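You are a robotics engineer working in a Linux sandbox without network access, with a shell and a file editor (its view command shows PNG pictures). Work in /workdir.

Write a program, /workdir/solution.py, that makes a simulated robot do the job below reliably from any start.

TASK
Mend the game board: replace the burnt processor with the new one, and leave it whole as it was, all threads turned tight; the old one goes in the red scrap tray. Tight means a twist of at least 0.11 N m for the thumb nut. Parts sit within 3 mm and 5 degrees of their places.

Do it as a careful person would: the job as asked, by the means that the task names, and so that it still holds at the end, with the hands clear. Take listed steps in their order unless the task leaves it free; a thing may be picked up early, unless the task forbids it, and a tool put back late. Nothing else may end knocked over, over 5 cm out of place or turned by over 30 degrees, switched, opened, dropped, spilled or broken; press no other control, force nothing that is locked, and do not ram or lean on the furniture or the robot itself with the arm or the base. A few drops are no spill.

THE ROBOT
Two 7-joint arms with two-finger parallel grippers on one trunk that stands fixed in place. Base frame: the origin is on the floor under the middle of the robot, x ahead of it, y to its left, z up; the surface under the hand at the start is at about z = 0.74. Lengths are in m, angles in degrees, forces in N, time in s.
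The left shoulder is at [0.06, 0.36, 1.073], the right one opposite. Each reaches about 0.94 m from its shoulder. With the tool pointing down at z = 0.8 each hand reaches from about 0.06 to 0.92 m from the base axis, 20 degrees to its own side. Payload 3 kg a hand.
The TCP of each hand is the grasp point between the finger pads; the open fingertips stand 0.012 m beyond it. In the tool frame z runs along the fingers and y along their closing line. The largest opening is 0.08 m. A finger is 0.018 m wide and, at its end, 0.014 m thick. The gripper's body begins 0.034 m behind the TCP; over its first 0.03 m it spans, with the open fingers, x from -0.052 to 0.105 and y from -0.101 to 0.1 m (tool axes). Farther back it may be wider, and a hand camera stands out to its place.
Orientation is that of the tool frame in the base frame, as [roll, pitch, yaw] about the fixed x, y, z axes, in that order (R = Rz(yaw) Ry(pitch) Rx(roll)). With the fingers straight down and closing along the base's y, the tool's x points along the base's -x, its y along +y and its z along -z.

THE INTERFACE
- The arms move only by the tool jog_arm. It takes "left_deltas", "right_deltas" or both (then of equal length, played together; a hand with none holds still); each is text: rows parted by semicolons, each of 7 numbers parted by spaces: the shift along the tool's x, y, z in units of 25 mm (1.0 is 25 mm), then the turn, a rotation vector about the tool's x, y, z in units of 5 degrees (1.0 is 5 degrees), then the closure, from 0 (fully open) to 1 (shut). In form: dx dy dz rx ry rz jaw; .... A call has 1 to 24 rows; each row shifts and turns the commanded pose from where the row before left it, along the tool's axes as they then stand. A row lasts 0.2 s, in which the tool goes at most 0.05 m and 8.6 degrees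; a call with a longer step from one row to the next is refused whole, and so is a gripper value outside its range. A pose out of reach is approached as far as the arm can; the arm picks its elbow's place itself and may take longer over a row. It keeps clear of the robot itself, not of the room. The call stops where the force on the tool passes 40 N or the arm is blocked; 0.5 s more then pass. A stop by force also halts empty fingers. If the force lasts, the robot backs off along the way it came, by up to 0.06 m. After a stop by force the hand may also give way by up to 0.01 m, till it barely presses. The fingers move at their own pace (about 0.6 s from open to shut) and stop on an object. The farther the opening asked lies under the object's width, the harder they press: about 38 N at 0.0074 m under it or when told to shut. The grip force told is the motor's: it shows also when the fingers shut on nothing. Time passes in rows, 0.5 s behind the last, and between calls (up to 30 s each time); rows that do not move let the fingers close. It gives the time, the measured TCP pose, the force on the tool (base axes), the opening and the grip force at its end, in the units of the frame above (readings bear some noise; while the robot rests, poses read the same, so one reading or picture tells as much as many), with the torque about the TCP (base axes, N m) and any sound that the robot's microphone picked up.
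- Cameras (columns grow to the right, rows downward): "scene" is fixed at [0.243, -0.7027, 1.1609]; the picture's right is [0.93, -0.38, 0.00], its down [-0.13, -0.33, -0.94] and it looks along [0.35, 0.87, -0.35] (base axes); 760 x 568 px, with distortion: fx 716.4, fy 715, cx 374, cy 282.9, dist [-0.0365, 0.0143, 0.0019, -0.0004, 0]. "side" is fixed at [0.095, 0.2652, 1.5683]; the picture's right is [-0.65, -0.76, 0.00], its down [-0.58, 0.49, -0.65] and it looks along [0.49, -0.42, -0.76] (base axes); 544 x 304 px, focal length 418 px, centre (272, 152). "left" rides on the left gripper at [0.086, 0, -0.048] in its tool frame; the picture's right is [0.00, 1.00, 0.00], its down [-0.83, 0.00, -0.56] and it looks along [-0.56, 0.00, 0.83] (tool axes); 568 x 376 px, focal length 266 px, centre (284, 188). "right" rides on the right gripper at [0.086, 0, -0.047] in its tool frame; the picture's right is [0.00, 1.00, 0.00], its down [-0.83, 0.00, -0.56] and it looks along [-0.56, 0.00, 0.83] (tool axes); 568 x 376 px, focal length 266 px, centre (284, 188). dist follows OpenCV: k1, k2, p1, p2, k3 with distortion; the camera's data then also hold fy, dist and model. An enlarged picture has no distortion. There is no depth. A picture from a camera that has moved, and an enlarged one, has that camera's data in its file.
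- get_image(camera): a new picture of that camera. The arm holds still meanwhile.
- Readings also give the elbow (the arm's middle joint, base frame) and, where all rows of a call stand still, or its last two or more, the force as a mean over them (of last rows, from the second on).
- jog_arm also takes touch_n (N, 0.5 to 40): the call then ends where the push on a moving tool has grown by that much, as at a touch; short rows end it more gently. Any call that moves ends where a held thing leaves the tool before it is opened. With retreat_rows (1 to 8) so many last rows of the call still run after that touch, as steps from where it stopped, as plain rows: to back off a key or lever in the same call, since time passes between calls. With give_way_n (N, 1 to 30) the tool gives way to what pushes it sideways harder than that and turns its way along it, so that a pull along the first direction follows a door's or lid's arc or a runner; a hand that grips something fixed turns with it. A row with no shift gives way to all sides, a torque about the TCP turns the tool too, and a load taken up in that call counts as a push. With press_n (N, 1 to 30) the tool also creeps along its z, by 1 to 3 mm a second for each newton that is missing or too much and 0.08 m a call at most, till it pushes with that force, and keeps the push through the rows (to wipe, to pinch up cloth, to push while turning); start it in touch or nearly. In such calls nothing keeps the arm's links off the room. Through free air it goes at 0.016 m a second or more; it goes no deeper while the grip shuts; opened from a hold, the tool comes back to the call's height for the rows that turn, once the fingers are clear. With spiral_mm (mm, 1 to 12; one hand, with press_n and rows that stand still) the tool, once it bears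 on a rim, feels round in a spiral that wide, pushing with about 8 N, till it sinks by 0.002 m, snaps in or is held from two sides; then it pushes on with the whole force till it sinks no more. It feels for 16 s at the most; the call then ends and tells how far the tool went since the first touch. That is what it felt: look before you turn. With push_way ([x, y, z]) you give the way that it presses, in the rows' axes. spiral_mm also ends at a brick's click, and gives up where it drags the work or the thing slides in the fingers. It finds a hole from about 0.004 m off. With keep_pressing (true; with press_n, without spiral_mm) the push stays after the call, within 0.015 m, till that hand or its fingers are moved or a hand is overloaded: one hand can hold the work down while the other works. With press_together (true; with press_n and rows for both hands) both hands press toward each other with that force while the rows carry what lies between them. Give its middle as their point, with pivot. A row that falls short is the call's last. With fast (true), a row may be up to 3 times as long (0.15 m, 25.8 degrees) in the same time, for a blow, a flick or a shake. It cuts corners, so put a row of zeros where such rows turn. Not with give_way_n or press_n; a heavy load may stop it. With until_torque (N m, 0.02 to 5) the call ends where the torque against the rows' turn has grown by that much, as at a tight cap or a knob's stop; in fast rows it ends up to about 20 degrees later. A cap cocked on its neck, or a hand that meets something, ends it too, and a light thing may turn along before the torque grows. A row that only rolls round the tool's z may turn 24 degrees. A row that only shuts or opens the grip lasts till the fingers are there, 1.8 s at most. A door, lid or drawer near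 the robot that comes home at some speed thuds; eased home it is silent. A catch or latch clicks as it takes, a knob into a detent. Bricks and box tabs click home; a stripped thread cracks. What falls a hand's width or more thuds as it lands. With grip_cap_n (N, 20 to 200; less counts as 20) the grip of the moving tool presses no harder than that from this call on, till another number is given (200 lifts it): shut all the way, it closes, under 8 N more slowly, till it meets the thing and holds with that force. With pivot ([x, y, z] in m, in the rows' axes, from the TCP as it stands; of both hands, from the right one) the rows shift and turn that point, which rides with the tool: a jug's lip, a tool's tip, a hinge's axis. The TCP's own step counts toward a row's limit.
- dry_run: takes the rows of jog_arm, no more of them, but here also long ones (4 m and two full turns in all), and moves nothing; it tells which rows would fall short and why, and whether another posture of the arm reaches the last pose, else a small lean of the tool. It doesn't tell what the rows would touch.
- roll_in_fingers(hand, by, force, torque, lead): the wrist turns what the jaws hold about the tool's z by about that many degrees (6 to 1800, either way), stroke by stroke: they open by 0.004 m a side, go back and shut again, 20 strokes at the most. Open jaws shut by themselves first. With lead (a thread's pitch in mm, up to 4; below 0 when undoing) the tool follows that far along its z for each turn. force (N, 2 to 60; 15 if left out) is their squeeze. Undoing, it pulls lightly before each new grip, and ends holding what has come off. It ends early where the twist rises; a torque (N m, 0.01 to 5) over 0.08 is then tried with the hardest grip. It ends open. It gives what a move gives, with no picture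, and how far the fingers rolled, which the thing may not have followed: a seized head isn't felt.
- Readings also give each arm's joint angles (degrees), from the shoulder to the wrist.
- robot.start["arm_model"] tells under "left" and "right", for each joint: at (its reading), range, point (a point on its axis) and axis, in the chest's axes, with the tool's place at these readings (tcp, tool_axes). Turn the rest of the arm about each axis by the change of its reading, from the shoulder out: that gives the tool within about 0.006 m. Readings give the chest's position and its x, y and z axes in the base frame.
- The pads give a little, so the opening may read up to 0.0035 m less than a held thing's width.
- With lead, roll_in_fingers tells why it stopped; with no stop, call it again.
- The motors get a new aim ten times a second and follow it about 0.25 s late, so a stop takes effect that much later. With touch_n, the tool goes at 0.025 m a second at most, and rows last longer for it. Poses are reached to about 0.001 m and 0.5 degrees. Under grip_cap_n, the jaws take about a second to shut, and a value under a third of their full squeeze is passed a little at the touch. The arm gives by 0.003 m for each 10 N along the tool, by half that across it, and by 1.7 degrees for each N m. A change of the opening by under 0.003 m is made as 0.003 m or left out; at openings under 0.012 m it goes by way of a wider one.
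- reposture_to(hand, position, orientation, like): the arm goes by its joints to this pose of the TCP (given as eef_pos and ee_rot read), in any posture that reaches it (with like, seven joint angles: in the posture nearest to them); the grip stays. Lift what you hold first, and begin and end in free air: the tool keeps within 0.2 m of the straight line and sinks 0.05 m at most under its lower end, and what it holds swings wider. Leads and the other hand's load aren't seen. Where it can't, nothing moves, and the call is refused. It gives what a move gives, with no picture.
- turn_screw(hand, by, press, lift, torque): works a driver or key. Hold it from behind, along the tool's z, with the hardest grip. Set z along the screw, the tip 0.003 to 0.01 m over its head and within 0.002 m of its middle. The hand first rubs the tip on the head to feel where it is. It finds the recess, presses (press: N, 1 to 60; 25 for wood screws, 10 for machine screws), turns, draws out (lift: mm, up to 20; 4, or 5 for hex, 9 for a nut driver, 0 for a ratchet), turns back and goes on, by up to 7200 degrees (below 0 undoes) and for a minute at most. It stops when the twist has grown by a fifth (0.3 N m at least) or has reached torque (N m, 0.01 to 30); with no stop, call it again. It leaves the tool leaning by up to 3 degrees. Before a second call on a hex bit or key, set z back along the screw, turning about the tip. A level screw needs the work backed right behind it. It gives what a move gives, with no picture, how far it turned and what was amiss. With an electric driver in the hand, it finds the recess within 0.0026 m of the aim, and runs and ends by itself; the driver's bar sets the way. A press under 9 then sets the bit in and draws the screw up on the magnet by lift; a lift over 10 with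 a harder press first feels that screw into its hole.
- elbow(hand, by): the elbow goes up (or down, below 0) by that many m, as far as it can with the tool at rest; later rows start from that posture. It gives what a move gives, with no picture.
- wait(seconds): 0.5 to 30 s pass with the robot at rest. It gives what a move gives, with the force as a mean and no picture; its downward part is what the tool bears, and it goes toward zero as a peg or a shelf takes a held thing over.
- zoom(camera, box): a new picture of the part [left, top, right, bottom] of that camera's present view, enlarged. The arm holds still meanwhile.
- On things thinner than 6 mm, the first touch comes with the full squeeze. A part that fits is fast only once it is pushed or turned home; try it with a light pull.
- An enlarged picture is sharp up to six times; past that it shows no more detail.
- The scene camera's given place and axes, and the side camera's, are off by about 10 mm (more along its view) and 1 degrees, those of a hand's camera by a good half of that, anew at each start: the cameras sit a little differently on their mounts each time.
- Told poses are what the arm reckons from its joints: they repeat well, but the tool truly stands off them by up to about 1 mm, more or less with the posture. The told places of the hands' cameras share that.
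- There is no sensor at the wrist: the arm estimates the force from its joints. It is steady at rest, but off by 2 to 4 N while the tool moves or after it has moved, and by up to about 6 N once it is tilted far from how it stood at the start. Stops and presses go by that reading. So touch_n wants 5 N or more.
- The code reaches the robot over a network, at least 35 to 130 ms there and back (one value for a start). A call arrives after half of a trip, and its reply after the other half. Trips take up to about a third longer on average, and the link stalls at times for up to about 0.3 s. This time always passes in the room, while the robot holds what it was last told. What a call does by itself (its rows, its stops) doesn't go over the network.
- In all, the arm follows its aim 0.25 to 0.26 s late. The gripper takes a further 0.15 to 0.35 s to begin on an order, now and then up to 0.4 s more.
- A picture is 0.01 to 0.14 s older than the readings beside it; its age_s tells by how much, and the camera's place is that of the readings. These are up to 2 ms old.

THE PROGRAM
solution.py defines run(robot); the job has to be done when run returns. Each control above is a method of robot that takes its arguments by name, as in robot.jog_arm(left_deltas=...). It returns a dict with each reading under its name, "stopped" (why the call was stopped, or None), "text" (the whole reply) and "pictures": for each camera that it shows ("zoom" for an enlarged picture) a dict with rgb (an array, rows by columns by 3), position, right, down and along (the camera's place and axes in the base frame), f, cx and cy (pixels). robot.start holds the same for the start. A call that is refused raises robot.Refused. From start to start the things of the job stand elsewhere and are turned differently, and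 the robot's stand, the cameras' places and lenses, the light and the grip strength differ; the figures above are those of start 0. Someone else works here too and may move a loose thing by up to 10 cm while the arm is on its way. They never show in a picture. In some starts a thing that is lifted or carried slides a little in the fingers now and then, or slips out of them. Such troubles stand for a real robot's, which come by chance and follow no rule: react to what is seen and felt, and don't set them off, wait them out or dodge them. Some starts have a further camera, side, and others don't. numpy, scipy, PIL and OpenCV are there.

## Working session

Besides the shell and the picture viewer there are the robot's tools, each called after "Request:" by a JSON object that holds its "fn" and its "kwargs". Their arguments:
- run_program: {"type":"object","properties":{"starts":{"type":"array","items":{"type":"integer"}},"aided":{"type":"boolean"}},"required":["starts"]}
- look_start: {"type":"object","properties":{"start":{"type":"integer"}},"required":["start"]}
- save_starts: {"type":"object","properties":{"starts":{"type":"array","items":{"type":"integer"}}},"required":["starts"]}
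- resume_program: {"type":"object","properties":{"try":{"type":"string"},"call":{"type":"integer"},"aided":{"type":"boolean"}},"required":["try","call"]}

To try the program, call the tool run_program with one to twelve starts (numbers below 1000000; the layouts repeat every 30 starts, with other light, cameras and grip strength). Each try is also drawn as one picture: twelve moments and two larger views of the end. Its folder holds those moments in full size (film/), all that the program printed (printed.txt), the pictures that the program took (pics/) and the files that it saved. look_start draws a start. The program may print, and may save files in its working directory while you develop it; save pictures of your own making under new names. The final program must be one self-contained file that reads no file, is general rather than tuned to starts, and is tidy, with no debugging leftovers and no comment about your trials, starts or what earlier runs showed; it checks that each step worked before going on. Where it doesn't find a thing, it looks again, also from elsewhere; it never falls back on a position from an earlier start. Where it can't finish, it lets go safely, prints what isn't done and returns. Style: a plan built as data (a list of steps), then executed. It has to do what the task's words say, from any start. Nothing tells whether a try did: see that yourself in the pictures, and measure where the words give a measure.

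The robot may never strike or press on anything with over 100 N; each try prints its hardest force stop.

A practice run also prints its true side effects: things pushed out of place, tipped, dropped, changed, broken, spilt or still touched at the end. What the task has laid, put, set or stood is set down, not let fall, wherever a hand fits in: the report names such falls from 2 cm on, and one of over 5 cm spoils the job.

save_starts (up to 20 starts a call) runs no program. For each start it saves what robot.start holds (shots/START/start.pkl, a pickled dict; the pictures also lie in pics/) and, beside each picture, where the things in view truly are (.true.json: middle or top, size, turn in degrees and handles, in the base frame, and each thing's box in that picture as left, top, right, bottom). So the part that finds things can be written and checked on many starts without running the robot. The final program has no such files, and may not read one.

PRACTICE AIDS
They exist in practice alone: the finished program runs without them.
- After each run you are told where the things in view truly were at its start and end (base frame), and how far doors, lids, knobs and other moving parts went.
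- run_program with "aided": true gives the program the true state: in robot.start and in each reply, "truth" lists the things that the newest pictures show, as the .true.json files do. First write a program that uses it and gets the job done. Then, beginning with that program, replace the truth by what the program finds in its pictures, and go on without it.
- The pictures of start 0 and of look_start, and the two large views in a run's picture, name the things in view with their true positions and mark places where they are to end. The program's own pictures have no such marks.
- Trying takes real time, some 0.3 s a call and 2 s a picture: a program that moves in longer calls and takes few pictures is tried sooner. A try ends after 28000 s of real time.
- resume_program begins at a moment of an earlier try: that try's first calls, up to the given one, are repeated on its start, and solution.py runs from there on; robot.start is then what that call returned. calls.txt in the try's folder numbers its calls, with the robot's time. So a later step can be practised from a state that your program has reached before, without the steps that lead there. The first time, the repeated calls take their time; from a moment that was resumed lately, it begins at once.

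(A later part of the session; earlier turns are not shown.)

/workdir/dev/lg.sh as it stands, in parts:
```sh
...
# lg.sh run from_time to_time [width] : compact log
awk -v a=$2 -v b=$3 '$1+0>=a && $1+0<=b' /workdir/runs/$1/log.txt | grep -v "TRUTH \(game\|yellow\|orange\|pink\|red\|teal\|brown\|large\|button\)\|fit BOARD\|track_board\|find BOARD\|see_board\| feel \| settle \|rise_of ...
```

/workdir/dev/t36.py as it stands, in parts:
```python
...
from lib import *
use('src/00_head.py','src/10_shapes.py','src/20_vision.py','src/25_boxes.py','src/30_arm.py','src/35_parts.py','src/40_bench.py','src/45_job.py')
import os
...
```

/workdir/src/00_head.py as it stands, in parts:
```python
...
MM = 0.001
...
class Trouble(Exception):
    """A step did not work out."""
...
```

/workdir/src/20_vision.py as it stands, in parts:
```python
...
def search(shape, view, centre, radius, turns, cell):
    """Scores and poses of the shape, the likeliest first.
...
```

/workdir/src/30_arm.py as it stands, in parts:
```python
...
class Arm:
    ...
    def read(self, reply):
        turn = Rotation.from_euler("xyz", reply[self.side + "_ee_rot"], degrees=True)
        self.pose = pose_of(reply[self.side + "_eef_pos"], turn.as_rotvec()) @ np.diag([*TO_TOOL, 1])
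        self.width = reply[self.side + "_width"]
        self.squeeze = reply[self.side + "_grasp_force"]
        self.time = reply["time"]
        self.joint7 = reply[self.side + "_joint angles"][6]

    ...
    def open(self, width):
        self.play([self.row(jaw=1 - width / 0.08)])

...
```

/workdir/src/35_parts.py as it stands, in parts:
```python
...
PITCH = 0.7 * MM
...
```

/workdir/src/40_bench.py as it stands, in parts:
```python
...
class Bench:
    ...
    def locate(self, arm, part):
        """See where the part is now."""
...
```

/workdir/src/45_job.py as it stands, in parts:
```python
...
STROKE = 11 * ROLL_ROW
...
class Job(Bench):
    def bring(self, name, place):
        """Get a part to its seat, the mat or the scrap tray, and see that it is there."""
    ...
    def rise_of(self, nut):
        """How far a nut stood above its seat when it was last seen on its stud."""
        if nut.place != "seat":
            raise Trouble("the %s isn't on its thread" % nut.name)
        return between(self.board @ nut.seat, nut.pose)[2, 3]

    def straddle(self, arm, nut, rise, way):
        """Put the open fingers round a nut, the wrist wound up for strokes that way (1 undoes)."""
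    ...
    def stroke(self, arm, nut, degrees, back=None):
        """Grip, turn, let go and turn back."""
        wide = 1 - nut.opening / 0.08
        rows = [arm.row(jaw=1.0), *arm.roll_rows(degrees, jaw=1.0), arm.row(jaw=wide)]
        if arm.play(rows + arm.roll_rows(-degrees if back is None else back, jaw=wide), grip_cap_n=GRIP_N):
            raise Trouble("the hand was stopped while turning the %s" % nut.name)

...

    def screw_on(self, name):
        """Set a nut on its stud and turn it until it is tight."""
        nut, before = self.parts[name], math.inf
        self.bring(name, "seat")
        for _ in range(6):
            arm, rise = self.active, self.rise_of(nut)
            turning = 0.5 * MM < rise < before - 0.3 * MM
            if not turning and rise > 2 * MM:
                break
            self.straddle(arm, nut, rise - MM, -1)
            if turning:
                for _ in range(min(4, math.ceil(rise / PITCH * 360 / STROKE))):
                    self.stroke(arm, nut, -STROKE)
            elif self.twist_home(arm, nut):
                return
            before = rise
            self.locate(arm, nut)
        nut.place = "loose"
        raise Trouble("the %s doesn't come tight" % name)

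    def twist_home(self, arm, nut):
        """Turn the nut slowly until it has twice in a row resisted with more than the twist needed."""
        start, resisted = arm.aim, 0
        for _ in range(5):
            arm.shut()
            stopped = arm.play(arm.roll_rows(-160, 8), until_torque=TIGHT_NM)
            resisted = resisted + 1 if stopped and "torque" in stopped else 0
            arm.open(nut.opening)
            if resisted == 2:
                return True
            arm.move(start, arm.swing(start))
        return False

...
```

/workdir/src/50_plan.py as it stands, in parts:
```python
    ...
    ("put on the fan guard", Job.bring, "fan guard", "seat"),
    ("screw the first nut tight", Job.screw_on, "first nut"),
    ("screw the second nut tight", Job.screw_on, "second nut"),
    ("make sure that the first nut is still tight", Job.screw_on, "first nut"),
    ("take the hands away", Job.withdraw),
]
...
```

```bash
cd /workdir; for r in runs/023_start105 runs/023_start110 runs/027_start171 runs/027_start190; do echo == $r; grep -a "TRUTH thumb nut\|twist_home\|until_torque\| stroke \|screw_on\|located <.* nut seat" $r/log.txt | awk -v t=$(grep -a ' screw_on first nut' $r/log.txt | head -1 | awk '{print $1+0}') '$1+0>=t' | sed 's/   */ /g; s/the commanded pose.*//' | cut -c1-150 | grep -v "\-262.9" | head -42; done
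```

```text
== runs/023_start105
 564.6 381 screw_on first nut
 584.9 399 TRUTH thumb nut1 [703, 120, 824] yaw 210 tilt 2
 584.9 400 !! screw_on Trouble the first nut has shifted in the fingers
 594.2 406 screw_on first nut
 596.5 410 TRUTH thumb nut1 [567, 123, 745] yaw 196 tilt 0
 612.8 425 TRUTH thumb nut1 [702, 119, 824] yaw 210 tilt 0
 616.7 429 stroke left <first nut seat> -221.7587
 624.5 434 TRUTH thumb nut1 [701, 120, 815] yaw -11 tilt 0
 624.5 435 located <first nut seat> (700.9 119.7 809.6 y11.0 t0.0)
 660.7 448 TRUTH thumb nut1 [701, 120, 813] yaw -8 tilt 0
 660.7 449 located <first nut seat> (700.7 119.9 807.1 y11.2 t0.0)
 690.9 462 TRUTH thumb nut1 [700, 120, 811] yaw 263 tilt 0
 690.9 463 located <first nut seat> (700.1 120.0 806.0 y11.3 t0.0)
 697.3 468 twist_home left <first nut seat>
 703.2 470 . jog_ l n20 {'until_torque': 0.15} -> [699.9, 119.7, 819.9] w15.6 g25 F[-0.3, 0.8, 1.2] M0.17 j7 -70 
 710.9 474 . jog_ l n20 {'until_torque': 0.15} -> [699.8, 119.7, 820.1] w15.2 g25 F[-0.1, -0.3, 1.2] M0.12 j7 21 STOP stopped in row 8 (left hand): th
 717.8 478 . jog_ l n20 {'until_torque': 0.15} -> [700.7, 120.3, 820.4] w15.2 g26 F[-0.6, 0.8, 1.3] M-0.11 j7 51 STOP stopped in row 5 (left hand): th
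 719.0 479 twist_home => True
 719.0 479 screw_on second nut
 722.4 483 TRUTH thumb nut1 [700, 120, 811] yaw 51 tilt 0
 738.1 495 TRUTH thumb nut2 [747, 89, 824] yaw -31 tilt 0
 744.9 503 stroke left <second nut seat> -222.0292
 754.2 508 TRUTH thumb nut2 [747, 89, 815] yaw 123 tilt 0
 754.2 509 located <second nut seat> (747.0 89.0 809.9 y11.4 t0.0)
 789.8 522 TRUTH thumb nut2 [747, 89, 813] yaw 126 tilt 0
 789.8 523 located <second nut seat> (746.9 88.9 807.7 y11.4 t0.0)
 821.9 539 TRUTH thumb nut2 [747, 89, 811] yaw 43 tilt 0
 821.9 540 located <second nut seat> (746.9 88.8 806.1 y11.3 t0.0)
 830.5 548 twist_home left <second nut seat>
 832.9 550 . jog_ l n20 {'until_torque': 0.15} -> [746.8, 88.8, 820.4] w15.9 g25 F[0.5, 0.0, 0.8] M0.12 j7 65 STOP stopped in row 3 (left hand): the t
 838.6 554 . jog_ l n20 {'until_torque': 0.15} -> [747.4, 89.0, 820.2] w15.3 g25 F[0.1, 1.2, 0.6] M0.21 j7 36 STOP stopped in row 6 (left hand): the t
 839.8 555 twist_home => True
 839.8 555 screw_on first nut
 842.4 559 TRUTH thumb nut2 [747, 89, 811] yaw -10 tilt 0
 842.4 560 located <first nut seat> (699.7 120.1 805.3 y11.4 t0.0)
 848.0 564 twist_home left <first nut seat>
 851.4 566 . jog_ l n20 {'until_torque': 0.15} -> [699.8, 120.1, 820.6] w16.1 g25 F[-0.5, -0.3, 1.4] M0.26 j7 37 STOP stopped in row 7 (left hand): th
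 857.0 570 . jog_ l n20 {'until_torque': 0.15} -> [699.5, 119.9, 819.6] w15.9 g24 F[1.1, 0.8, 0.2] M0.15 j7 67 STOP stopped in row 3 (left hand): the 
 858.1 571 twist_home => True
== runs/023_start110
 633.2 401 screw_on first nut
 655.2 418 TRUTH thumb nut1 [695, -50, 824] yaw 139 tilt 0
 660.1 423 stroke right <first nut seat> -58.0762
 665.2 428 TRUTH thumb nut1 [696, -50, 815] yaw 96 tilt 0
 665.2 429 located <first nut seat> (695.9 -50.8 810.3 y-42.0 t0.0)
 702.8 440 TRUTH thumb nut1 [696, -50, 813] yaw 112 tilt 0
 702.8 441 located <first nut seat> (695.7 -50.7 808.2 y-42.0 t0.0)
 740.2 453 TRUTH thumb nut1 [696, -50, 811] yaw 113 tilt 0
 740.2 454 located <first nut seat> (695.8 -50.8 806.0 y-42.0 t0.0)
 747.3 458 twist_home right <first nut seat>
 753.2 460 . jog_ r n20 {'until_torque': 0.15} -> [695.7, -50.2, 819.0] w15.2 g23 F[-0.5, 0.5, 1.1] M-0.02 j7 -86 STOP stopped in row 14 (right hand):
 758.7 464 . jog_ r n20 {'until_torque': 0.15} -> [695.6, -50.6, 820.6] w15.2 g28 F[-0.7, -1.9, -0.7] M0.05 j7 -157 STOP stopped in row 3 (right hand)
 760.0 465 twist_home => True
 760.0 465 screw_on second nut
 765.6 469 TRUTH thumb nut1 [696, -50, 811] yaw -1 tilt 0
 780.7 479 TRUTH thumb nut2 [699, -107, 824] yaw 179 tilt 2
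 788.6 488 stroke right <second nut seat> -57.9726
 793.9 493 TRUTH thumb nut1 [696, -51, 811] yaw -1 tilt 0
 793.9 493 TRUTH thumb nut2 [699, -107, 815] yaw 127 tilt 0
 793.9 494 located <second nut seat> (698.7 -107.2 810.1 y-42.1 t0.0)
 833.7 508 TRUTH thumb nut1 [696, -50, 811] yaw -1 tilt 0
 833.7 508 TRUTH thumb nut2 [699, -107, 813] yaw 154 tilt 0
 833.7 509 located <second nut seat> (698.6 -107.1 807.9 y-42.1 t0.0)
 873.1 522 TRUTH thumb nut2 [699, -107, 811] yaw 165 tilt 0
 873.1 523 located <second nut seat> (698.8 -107.4 806.3 y-42.0 t0.0)
 882.5 530 twist_home right <second nut seat>
 885.3 532 . jog_ r n20 {'until_torque': 0.15} -> [698.4, -107.2, 820.5] w16.3 g25 F[0.2, -1.2, 0.6] M-0.07 j7 -163 STOP stopped in row 3 (right hand)
 891.2 536 . jog_ r n20 {'until_torque': 0.15} -> [698.6, -107.0, 820.8] w15.6 g24 F[-1.1, -1.0, 1.7] M-0.07 j7 -139 STOP stopped in row 6 (right hand
 892.5 537 twist_home => True
 892.5 537 screw_on first nut
 897.2 541 TRUTH thumb nut2 [699, -107, 811] yaw 113 tilt 0
 897.2 542 located <first nut seat> (695.8 -50.8 806.2 y-42.1 t0.0)
 906.7 549 twist_home right <first nut seat>
 909.1 551 . jog_ r n20 {'until_torque': 0.15} -> [696.0, -50.8, 820.1] w15.6 g22 F[-1.4, -0.8, 0.5] M-0.18 j7 -170 STOP stopped in row 2 (right hand)
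 913.9 555 . jog_ r n20 {'until_torque': 0.15} -> [696.2, -50.6, 820.2] w15.2 g23 F[-0.7, -0.2, 2.2] M-0.10 j7 -162 STOP stopped in row 3 (right hand)
 915.1 556 twist_home => True
== runs/027_start171
 550.1 387 screw_on first nut
 572.3 406 TRUTH thumb nut1 [438, -114, 824] yaw 85 tilt 0
 575.5 409 stroke right <first nut seat> -58.1985
 581.7 414 TRUTH thumb nut1 [439, -114, 815] yaw 11 tilt 0
 581.7 415 located <first nut seat> (438.7 -112.4 810.5 y-2.7 t0.0)
 621.8 430 TRUTH thumb nut1 [439, -114, 813] yaw 28 tilt 0
 621.8 431 located <first nut seat> (438.9 -112.4 808.4 y-2.7 t0.0)
 662.0 447 TRUTH thumb nut1 [439, -114, 811] yaw 30 tilt 0
 662.0 448 located <first nut seat> (438.8 -112.5 806.2 y-2.7 t0.0)
 672.8 458 twist_home right <first nut seat>
 677.8 460 . jog_ r n20 {'until_torque': 0.15} -> [439.0, -112.3, 819.9] w15.2 g24 F[-0.7, 0.9, -0.9] M-0.09 j7 -91 STOP stopped in row 13 (right hand
 683.6 464 . jog_ r n20 {'until_torque': 0.15} -> [438.9, -112.5, 821.0] w15.2 g24 F[-0.2, 1.4, -1.1] M-0.32 j7 -165 STOP stopped in row 3 (right hand
 684.6 465 twist_home => True
 684.6 465 screw_on second nut
 689.4 469 TRUTH thumb nut1 [439, -114, 811] yaw -78 tilt 0
 704.4 479 TRUTH thumb nut2 [477, -155, 824] yaw 78 tilt 1
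 708.3 483 stroke right <second nut seat> -58.1272
 714.9 488 TRUTH thumb nut1 [439, -113, 811] yaw -78 tilt 0
 714.9 488 TRUTH thumb nut2 [477, -156, 815] yaw 7 tilt 0
 714.9 489 located <second nut seat> (477.1 -154.2 810.3 y-2.7 t0.0)
 752.3 501 TRUTH thumb nut1 [439, -114, 811] yaw -78 tilt 0
 752.3 501 TRUTH thumb nut2 [477, -156, 813] yaw 23 tilt 0
 752.3 502 located <second nut seat> (477.2 -154.5 808.1 y-2.8 t0.0)
 792.8 518 TRUTH thumb nut1 [440, -114, 811] yaw -79 tilt 0
 792.8 518 TRUTH thumb nut2 [477, -156, 811] yaw 76 tilt 0
 792.8 519 located <second nut seat> (477.5 -154.8 806.2 y-3.2 t0.0)
 800.7 525 twist_home right <second nut seat>
 803.2 527 . jog_ r n20 {'until_torque': 0.15} -> [477.6, -155.1, 820.4] w16.3 g24 F[-0.6, 1.0, 0.5] M-0.04 j7 -183 STOP stopped in row 2 (right hand)
 808.9 531 . jog_ r n20 {'until_torque': 0.15} -> [477.6, -155.1, 820.7] w16.0 g30 F[-0.1, 1.2, 0.3] M-0.28 j7 -156 STOP stopped in row 6 (right hand)
 810.1 532 twist_home => True
 810.1 532 screw_on first nut
 814.3 536 TRUTH thumb nut2 [478, -156, 811] yaw 84 tilt 0
 814.3 537 located <first nut seat> (440.0 -112.7 806.0 y-3.3 t0.0)
 823.7 545 twist_home right <first nut seat>
 826.1 547 . jog_ r n20 {'until_torque': 0.15} -> [439.9, -112.8, 819.8] w15.2 g29 F[1.8, 2.4, -0.8] M-0.05 j7 -180 STOP stopped in row 3 (right hand)
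 831.2 551 . jog_ r n20 {'until_torque': 0.15} -> [439.9, -112.7, 820.1] w15.2 g28 F[0.9, -1.9, 0.4] M-0.07 j7 -178 STOP stopped in row 3 (right hand)
 832.2 552 twist_home => True
== runs/027_start190
 654.8 424 screw_on first nut
 674.2 439 TRUTH thumb nut1 [516, 94, 823] yaw 204 tilt 0
 680.5 446 stroke left <first nut seat> -221.8877
 688.2 451 TRUTH thumb nut1 [516, 95, 815] yaw -20 tilt 0
 688.2 452 located <first nut seat> (516.5 94.5 809.9 y-53.6 t0.0)
 723.2 465 TRUTH thumb nut1 [517, 94, 813] yaw -18 tilt 0
 723.2 466 located <first nut seat> (516.3 94.4 807.9 y-53.6 t0.0)
 757.0 477 TRUTH thumb nut1 [517, 94, 811] yaw 34 tilt 0
 757.0 478 located <first nut seat> (516.6 94.3 806.0 y-53.7 t0.0)
 762.4 482 twist_home left <first nut seat>
 766.2 484 . jog_ l n20 {'until_torque': 0.15} -> [516.8, 94.3, 819.5] w15.6 g23 F[1.9, -0.2, 1.5] M0.24 j7 -15 STOP stopped in row 8 (left hand): the
 772.2 488 . jog_ l n20 {'until_torque': 0.15} -> [517.0, 94.5, 820.0] w16.0 g26 F[0.4, -1.8, 1.9] M0.08 j7 20 STOP stopped in row 3 (left hand): the 
 773.2 489 twist_home => True
 773.2 489 screw_on second nut
 777.7 493 TRUTH thumb nut1 [517, 94, 811] yaw 26 tilt 0
 799.7 509 TRUTH thumb nut2 [508, 38, 825] yaw -58 tilt 0
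 799.7 510 !! screw_on Trouble the second nut has shifted in the fingers
 809.9 516 screw_on second nut
 813.0 520 TRUTH thumb nut2 [432, 206, 745] yaw -32 tilt 0
 829.1 532 TRUTH thumb nut2 [508, 39, 824] yaw -29 tilt 0
 836.8 541 stroke left <second nut seat> -222.1404
 844.3 546 TRUTH thumb nut2 [508, 38, 815] yaw 109 tilt 0
 844.3 547 located <second nut seat> (507.8 38.8 809.9 y-53.6 t0.0)
 881.5 563 TRUTH thumb nut2 [508, 38, 813] yaw 114 tilt 0
 881.5 564 located <second nut seat> (508.0 38.7 807.9 y-53.7 t0.0)
 918.4 579 TRUTH thumb nut1 [517, 94, 811] yaw 25 tilt 0
 918.4 579 TRUTH thumb nut2 [508, 38, 811] yaw -30 tilt 0
 918.4 580 located <second nut seat> (508.3 38.6 806.3 y-53.8 t0.0)
 924.5 585 twist_home left <second nut seat>
 926.8 587 . jog_ l n20 {'until_torque': 0.15} -> [508.6, 38.5, 820.0] w15.2 g26 F[2.8, -1.5, 2.2] M0.00 j7 30 STOP stopped in row 2 (left hand): the 
 930.8 591 . jog_ l n20 {'until_torque': 0.15} -> [508.2, 38.5, 820.1] w15.2 g22 F[1.8, -0.4, 1.8] M0.15 j7 29 STOP stopped in row 2 (left hand): the 
 931.7 592 twist_home => True
 931.7 592 screw_on first nut
 935.1 597 located <first nut seat> (516.7 94.4 806.3 y-53.8 t0.0)
 939.9 600 twist_home left <first nut seat>
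 942.3 602 . jog_ l n20 {'until_torque': 0.15} -> [517.4, 94.6, 820.5] w15.6 g25 F[2.2, -1.5, 2.2] M0.26 j7 28 STOP stopped in row 2 (left hand): the 
 946.7 606 . jog_ l n20 {'until_torque': 0.15} -> [516.9, 94.4, 820.2] w15.6 g25 F[1.5, -2.2, 1.6] M0.19 j7 27 STOP stopped in row 2 (left hand): the 
 947.5 607 twist_home => True
```

```bash
cd /workdir; cat > dev/t60.py <<'EOF'
import glob,re,sys
for r in sorted(glob.glob('runs/023_*')+glob.glob('runs/027_*')):
    L=open(r+'/log.txt',errors='ignore').read().splitlines()
    board=None; out=[]; phase=''; tilts=[]
    for l in L:
        m=re.search(r' board +\(([-\d.]+) ([-\d.]+) ([-\d.]+)',l)
        if m: board=float(m.group(3))
        m=re.search(r'located <(\w+) nut seat> \(([-\d.]+) ([-\d.]+) ([-\d.]+)',l)
        if m: out.append('%s%.1f'%(m.group(1)[0],float(m.group(4))-board-66))
        if 'twist_home =>' in l: out.append('T')
        m=re.search(r'TRUTH (fan guard1|heat sink1).*tilt (\d+)',l)
        if m and 'T' in out and (not out[-1].startswith('[') or out[-1]!='[%s]'%m.group(2)): out.append('[%s]'%m.group(2))
    print(r[5:],' '.join(out))
EOF
python3 dev/t60.py | cut -c1-220; cat dev/spy.py | head -80
```

```text
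023_start105 f-0.5 f1.5 f3.6 s-0.2 s1.9 s3.5 f3.2 f1.1 f-0.4 T [3] s3.7 [2] s1.5 [1] s-0.1 T [0] f-0.7 T
023_start110 f0.1 f2.1 f3.6 s0.1 s2.1 s3.7 f4.2 f2.2 f0.0 T [1] s4.1 [2] s2.0 [0] s0.0 T [0] f0.0 T
023_start112 f0.6 f2.7 f3.6 s0.2 s2.3 s3.9 f4.6 f2.6 f0.5 T [1] s4.3 [2] s2.3 [0] s0.3 T f0.4 T
023_start113 f-0.4 f1.7 f3.8 s-0.1 s2.1 s3.6 f3.3 f1.3 f-0.2 T [1] s3.7 s1.7 [0] s-0.3 T f-0.5 T
023_start114 f0.3 f2.6 f3.6 s0.2 s2.2 s3.8 f4.5 f2.5 f0.2 T [1] s4.2 [2] s2.1 [0] s0.0 T [0] f0.2 T
023_start115 f-0.1 f2.0 f3.5 s0.0 s2.0 s3.6 f3.9 f2.1 f-0.2 T [1] s4.0 [1] s2.0 [0] s-0.1 T f-0.2 T
023_start116 f0.3 f2.4 f3.4 s0.0 s2.1 s3.7 f4.0 f2.0 f0.0 T [2] s3.9 s1.8 [0] s0.0 T f0.0 T
023_start117 f0.0 f2.0 f3.5 s0.0 s2.1 s3.6 f3.8 f1.7 f-0.3 T [2] s3.8 [2] s1.6 [0] s0.0 T [0] f-0.3 T
023_start118 f-0.1 f1.8 f3.4 s-0.2 s1.9 s3.6 f3.6 f1.6 f-0.3 T [2] s3.7 [2] s1.6 [0] s-0.1 T [0] f-0.4 T
023_start119 f0.2 f2.6 f3.5 s0.0 s1.9 s3.5 f4.2 f2.0 f0.1 T s4.0 [2] s1.9 [0] s0.0 T f-0.5 T
023_start120 f0.1 f2.2 f3.8 s-0.1 s2.0 s3.7 f4.0 f1.8 f-0.1 T [2] s4.0 s1.9 [0] s0.1 T f-0.3 T
023_start121 f-0.1 f2.0 f3.5 s0.1 s2.1 s3.7 f4.1 f2.0 f-0.1 T [1] s4.3 s2.1 [0] s0.0 T [0] f-0.3 T
027_start171 f0.1 f2.2 f3.8 s0.1 s2.1 s3.7 f4.3 f2.1 f0.0 T [1] s4.1 [2] s2.0 [0] s0.1 T [0] f0.0 T
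027_start175 f0.0 f2.0 f3.6 s-0.1 s1.9 s3.6
027_start180 f0.2 f2.3 f3.8 s0.0 s2.1 s3.5 f3.8 f2.0 f-0.1 T [1] s4.0 s2.0 [0] s0.0 T f-0.1 T
027_start181 f0.1 f2.3 f3.8 s0.0 s2.2 s3.7 f4.2 f2.2 f0.1 T [2] s4.1 [2] s2.1 [0] s0.1 T f-0.1 T
027_start182 f-0.2 f2.0 f3.3 s-0.1 s2.1 s3.6 f3.7 f1.7 f-0.3 T [3] [4] s3.7 [4] s3.4 [4] s3.2 s3.3 s3.3 s3.0 [4] s3.2 s3.0 s3.1 s2.8 [3] s2.6 s2.9 s2.6 s2.5 s2.9 s2.5 [3] s2.5 s2.5 [3] s2.5 s2.3 [3] s2.3
027_start190 f0.1 f2.1 f3.7 s0.1 s2.2 s3.7 f3.8 f1.7 f-0.1 T [2] s3.8 s1.8 [0] s0.2 T f-0.1 T
027_start191 f-0.2 f2.0 f3.6 s-0.1 s2.1 s3.6 f4.1 f1.9 f-0.3 T [1] s4.1 s1.9 [0] s-0.1 T [0] f-0.3 T
027_start201 f0.4 f2.2 f3.9 s0.2 s2.2 s3.7 f4.5 f2.4 f0.3 T [1] s4.2 [2] s2.1 [0] s0.0 T [0] f0.2 T


# ======================= development logging (not part of the final program)
import pickle as _pk, time as _tm, traceback as _tb
_L = open("log.txt", "w")
_S = dict(t=0.0, n=0, truth=None, views=[], depth=0)
def _log(*a):
    print("%6.1f %4d " % (_S["t"], _S["n"]) + "  " * _S["depth"] + " ".join(str(x) for x in a), file=_L, flush=True)
def _p(pose):
    if pose is None: return "None"
    return "(%.1f %.1f %.1f y%.1f t%.1f)" % (*(pose[:3, 3] * 1e3), yaw_of(pose), tilt_of(pose))
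def _fmt(x):
    if isinstance(x, np.ndarray) and x.shape == (4, 4): return _p(x)
    if isinstance(x, Part): return "<%s %s>" % (x.name, x.place)
    if isinstance(x, Arm): return x.side
    if isinstance(x, View): return "view%d" % x.number
    if isinstance(x, Shape): return [k for k, v in globals().items() if v is x][0]
    if isinstance(x, (float, np.floating)): return "%.4f" % x
    if isinstance(x, (list, tuple)): return "[" + " ".join(_fmt(v) for v in x[:3]) + "]"
    if isinstance(x, np.ndarray): return np.array2string(x, precision=3, suppress_small=True, threshold=8).replace("\n", "")
    return str(x)
class _Robot:
    def __init__(s, robot):
        s.robot, s.start, s.Refused = robot, robot.start, robot.Refused
        s.truth(robot.start)
    def truth(s, r):
        tr = r.get("truth")
        if not tr: return
        _S["truth"] = tr
        things = tr["things"] if isinstance(tr, dict) else tr
        seen = _S.setdefault("seen", {})
        k = {}
        for t in things:
            if "centre" not in t or "yaw" not in t: continue
            k[t["name"]] = k.get(t["name"], 0) + 1
            key = t["name"] + str(k[t["name"]])
            val = "%s yaw %.0f tilt %s" % ([round(v * 1e3) for v in t["centre"]], t["yaw"] + 90, t.get("tilt"))
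            if seen.get(key) != val:
                seen[key] = val; _log("      TRUTH", key, val)
    def __getattr__(s, name):
        def call(**kw):
            _S["n"] += 1
            r = getattr(s.robot, name)(**kw)
            _S["t"] = r.get("time", _S["t"])
            side = "left" if "left_deltas" in kw or kw.get("hand") == "left" else "right"
            if name in ("get_image", "zoom"):
                s.truth(r)
            elif name == "dry_run":
                _log("  . dry", r["text"][:150])
            else:
                rows = kw.get(side + "_deltas", "")
                opts = {k: v for k, v in kw.items() if not k.endswith("deltas")}
                _log("  . %s %s n%d %s -> %s w%.1f g%.0f F%s M%.2f j7 %.0f %s" % (name[:4], side[0], rows.count(";") + 1, opts or "",
                     np.round(np.array(r[side + "_eef_pos"]) * 1e3, 1).tolist(), r[side + "_width"] * 1e3, r[side + "_grasp_force"],
                     np.round(r[side + "_ft_force"], 1).tolist(), r[side + "_moment"][2], r[side + "_joint angles"][6], "STOP " + r["stopped"] if r["stopped"] else ""))
                if abs(r[side + "_joint angles"][2]) > 45: _log("    POSTURE", r[side + "_joint angles"])
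                extra = [l for l in r["text"].split("\n") if l and not l.startswith(("left_", "right_", "time", "chest"))]
                if extra and (name != "jog_arm" or "sound" in r["text"].lower() or "reach" in r["text"] or "press_n" in kw or "heard" in r["text"]): _log("    text:", " | ".join(extra)[:400])
            return r
        return call
_vi = View.__init__
def _view_init(self, picture, tcp, offset, mount):
    _vi(self, picture, tcp, offset, mount)
    self.number = _S["n"]
    _S["views"].append(dict(n=_S["n"], told=self.told, mount=mount, f=self.f, centre=self.centre, truth=_S["truth"], tcp=np.array(tcp)))
View.__init__ = _view_init
def _wrap(owner, name, quiet=False):
    f = getattr(owner, name) if owner else globals()[name]
    def g(*a, **k):
        args = " ".join(_fmt(x) for x in (a[1:] if owner else a))
        if not quiet: _log(name, args)
        _S["depth"] += 1; t0 = _tm.process_time()
        try:
            r = f(*a, **k)
        except Exception as e:
            _S["depth"] -= 1; _log("!!", name, type(e).__name__, e); raise
        _S["depth"] -= 1
        if quiet: _log(name, args[:90], "=>", _fmt(r), "cpu%.1f" % (_tm.process_time() - t0))
        elif r is not None: _log(name, "=>", _fmt(r))
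        if name == "check_hold": _log("hold", _p(a[-1].hold), twist_of(a[-1].hold)[3:].round(3))
```

```bash
cd /workdir; ls runs | tail -30; ls runs/025_start134 runs/025_start134/film; cat shots/0/pics/*scene.true.json 2>/dev/null | head -60
```

```text
024_start125
024_start126
024_start127
024_start128
024_start129
024_start130
024_start131
024_start132
024_start133
025_start134
025_start135
025_start136
025_start137
025_start138
025_start139
025_start140
025_start141
025_start142
025_start143
025_start144
025_start145
026_start141
027_start171
027_start175
027_start180
027_start181
027_start182
027_start190
027_start191
027_start201
runs/025_start134:
calls.txt
film
film.png
pics
printed.txt
solution.py

runs/025_start134/film:
00_0s.png
01_41s.png
02_72s.png
03_116s.png
04_176s.png
05_222s.png
06_317s.png
07_392s.png
08_543s.png
09_749s.png
10_830s.png
11_960s.png
{"time_s": 0.0, "things": [{"name": "game board", "centre": [0.487, -0.017, 0.776], "size": [0.23, 0.15, 0.073], "yaw": -90.0, "tilt": 0, "foot_top_z": [0.74, 0.813], "box": [249, 333, 442, 463]}, {"name": "heat sink", "centre": [0.487, 0.003, 0.775], "size": [0.05, 0.05, 0.02], "yaw": -90.0, "tilt": 0, "foot_top_z": [0.765, 0.785], "box": [304, 352, 359, 383]}, {"name": "cooling fan", "centre": [0.486, 0.003, 0.792], "size": [0.05, 0.05, 0.015], "yaw": -90.0, "tilt": 0, "foot_top_z": [0.785, 0.8], "box": [304, 334, 359, 366]}, {"name": "fan guard", "centre": [0.486, 0.003, 0.803], "size": [0.05, 0.05, 0.006], "yaw": -90.0, "tilt": 0, "foot_top_z": [0.8, 0.806], "box": [304, 325, 359, 354]}, {"name": "new processor", "centre": [0.6, -0.254, 0.756], "size": [0.03, 0.03, 0.008], "yaw": -66.0, "tilt": 0, "foot_top_z": [0.752, 0.76], "box": [517, 467, 563, 498]}, {"name": "thumb nut", "centre": [0.466, 0.023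, 0.811], "size": [0.017, 0.017, 0.011], "yaw": -90.0, "tilt": 0, "foot_top_z": [0.806, 0.817], "box": [302, 321, 317, 334]}, {"name": "thumb nut", "centre": [0.507, -0.017, 0.811], "size": [0.017, 0.017, 0.011], "yaw": -90.0, "tilt": 0, "foot_top_z": [0.806, 0.817], "box": [347, 329, 362, 344]}, {"name": "burnt processor", "centre": [0.487, 0.003, 0.761], "size": [0.03, 0.03, 0.008], "yaw": -90.0, "tilt": 0, "foot_top_z": [0.757, 0.765], "box": [327, 378, 345, 383]}, {"name": "game scrap", "top": [0.587, 0.248, 0.744], "size": [0.094, 0.09], "yaw": -109.0}, {"name": "red scrap tray", "centre": [0.587, 0.248, 0.755], "size": [0.1, 0.096, 0.03], "yaw": -109.0, "tilt": 0, "foot_top_z": [0.74, 0.77], "box": [308, 273, 375, 314]}, {"name": "pink spares tray", "centre": [0.6, -0.254, 0.755], "size": [0.1, 0.096, 0.03], "yaw": -66.0, "tilt": 0, "foot_top_z": [0.74, 0.77], "box": [464, 433, 614, 549]}, {"name": "game board leaflet", "centre": [0.824, -0.029, 0.873], "size": [0.42, 0.193, 0.265], "yaw": -78.0, "tilt": 0, "foot_top_z": [0.74, 1.005], "box": [426, 133, 766, 457]}, {"name": "yellow cloth", "centre": [0.639, 0.487, 0.756], "corners": [[0.549, 0.512, 0.744], [0.675, 0.347, 0.745], [0.758, 0.468, 0.759], [0.604, 0.589, 0.754]], "top_z": 0.785, "own_corners": [[0.615, 0.555, 0.741], [0.564, 0.472, 0.741], [0.694, 0.367, 0.741], [0.734, 0.545, 0.741]], "lies_open": 0.34, "box": [273, 218, 394, 270]}, {"name": "orange t-shirt", "centre": [0.649, -0.53, 0.77], "corners": [[0.555, -0.435, 0.755], [0.638, -0.636, 0.753], [0.761, -0.566, 0.746], [0.649, -0.43, 0.749]], "top_z": 0.828, "own_corners": [[0.571, -0.509, 0.742], [0.638, -0.559, 0.745], [0.636, -0.615, 0.741], [0.593, -0.441, 0.741]], "lies_open": 0.18, "neck": [0.746, -0.555, 0.749]}]}
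```

```bash
cd /workdir; cp -r src dev/src_027b; python3 - <<'EOF'
p='src/45_job.py'; s=open(p).read()
old=s[s.index('    def screw_on(self, name):'):s.index('    def twist_home(self, arm, nut):')]
new='''    def run_down(self, name, gap):
        """Set a nut on its stud and turn it down to about that gap above its seat."""
        nut, before = self.parts[name], math.inf
        self.bring(name, "seat")
        arm, rise = self.active, self.rise_of(nut)
        while gap + 0.5 * MM < rise < before - 0.3 * MM:
            self.straddle(arm, nut, rise - MM, -1)
            for _ in range(min(4, math.ceil((rise - gap) / PITCH * 360 / STROKE))):
                self.stroke(arm, nut, -STROKE)
            self.locate(arm, nut)
            before, rise = rise, self.rise_of(nut)
        if rise > 2 * MM:
            nut.place = "loose"
            raise Trouble("the %s doesn't go down its thread" % name)

    def tighten(self, name):
        """Get a nut onto its seat and turn it until it is tight."""
        self.run_down(name, 0.0)
        arm, nut = self.active, self.parts[name]
        self.straddle(arm, nut, self.rise_of(nut) - MM, -1)
        if not self.twist_home(arm, nut):
            raise Trouble("the %s doesn't come tight" % name)

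'''
s=s.replace(old,new)
s=s.replace('''        start, resisted = arm.aim, 0
        for _ in range(5):''','''        start, resisted = arm.aim, 0
        for _ in range(7):''')
open(p,'w').write(s)
p='src/50_plan.py'; s=open(p).read()
old=s[s.index('    ("screw the first nut tight"'):s.index('    ("take the hands away"')]
new='''    ("run the first nut down loosely, which keeps the cooler level", Job.run_down, "first nut", 1.0 * MM),
    ("screw the second nut tight", Job.tighten, "second nut"),
    ("screw the first nut tight", Job.tighten, "first nut"),
    ("make sure that the second nut is still tight", Job.tighten, "second nut"),
'''
s=s.replace(old,new)
open(p,'w').write(s)
EOF
sed -n 80,130p dev/spy.py; cat dev/inject3.py; cat build.sh
```

```text
        if name == "check_hold": _log("hold", _p(a[-1].hold), twist_of(a[-1].hold)[3:].round(3))
        if name == "locate": _log("located", _fmt(a[2]), _p(a[2].pose))
        if name in ("pick", "turn_over"): _log("hold", _p(a[2].hold))
        if name == "map_mat": _log("free", len(a[0].free[0]))
        if name == "track_board": _log("board", _p(a[0].board))
        if name == "calibrate": _log("board", _p(a[0].board), "mount", (twist_of(a[1].mount) * ([1e3] * 3 + [57.3] * 3)).round(2))
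        if name == "settle": _log("settled", ((a[0].pose - a[1])[:3, 3] * 1e3).round(2), "yaw %.2f tilt %.2f" % (wrapped(yaw_of(a[0].pose) - yaw_of(a[1])), tilt_of(a[0].pose)))
        return r
    if owner: setattr(owner, name, g)
    else: globals()[name] = g
    return f, g
_swap = {}
for _c in (Bench, Job):
  for _n, _f in list(vars(_c).items()):
    if callable(_f) and not _n.startswith("_") and _n not in ("survey", "use", "arm_for", "ready", "leads", "others", "standing", "goal", "suits", "tray", "arm_to_bring"):
        _a, _b = _wrap(_c, _n, _n in ("choose", "rise_of", "free_spot")); _swap[_a] = _b
PLAN = [(s[0], _swap.get(s[1], s[1]), *s[2:]) for s in PLAN]
for _n in ("settle", "feel"): _wrap(Arm, _n)
for _n in ("find", "tray_kind", "guesses", "agreed"): _wrap(None, _n, True)
_fit = fit
def fit(shape, pose, views, *a, **k):
    r = _fit(shape, pose, views, *a, **k)
    import sys
    if sys._getframe(1).f_code.co_name not in ("find", "<listcomp>", "evidence", "guesses", "agreed"):
        _log("fit", _fmt(shape), _fmt(views), _p(pose), "=>", _p(r[0]), "%.2f" % r[1])
    return r
_run = run
def run(robot):
    try:
        _run(_Robot(robot))
        print("sim time %.0f, calls %d" % (_S["t"], _S["n"]))
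    except Exception:
        _log(_tb.format_exc()); print(_tb.format_exc()[-600:])
    finally:
        _pk.dump(_S["views"], open("views.pkl", "wb"))


# ======================= development only: parts near a shoulder, and a step that keeps failing
_free_spot = Job.free_spot
_near = {"heat sink": (0.318, 0.29), "second nut": (0.335, 0.385)}
def _close(self, part, wanted):
    if self.board[0, 3] > 0.465 and part.name in _near:
        x, y = _near.pop(part.name)
        return pose_at(x, y * self.active.sign, TABLE_Z, yaw_of(self.board))
    return _free_spot(self, part, wanted)
Job.free_spot = _close
_pick = Job.pick
_fail = {"fan": 3}
def _failing(self, arm, part, place):
    if place == "seat" and self.board[0, 3] > 0.465 and _fail.get(part.name):
        _fail[part.name] -= 1
        raise Trouble("(forced, %s)" % arm.side)
    return _pick(self, arm, part, place)
Job.pick = _failing
#!/bin/sh
# build.sh [dev]
cd /workdir
if [ "$1" = dev ]; then cat src/*.py dev/spy.py $2 > solution.py; else cat src/*.py > solution.py; fi
python3 -m py_compile solution.py && wc -l solution.py
```

```bash
cd /workdir; ./build.sh dev dev/inject3.py
```

```text
1844 solution.py
```

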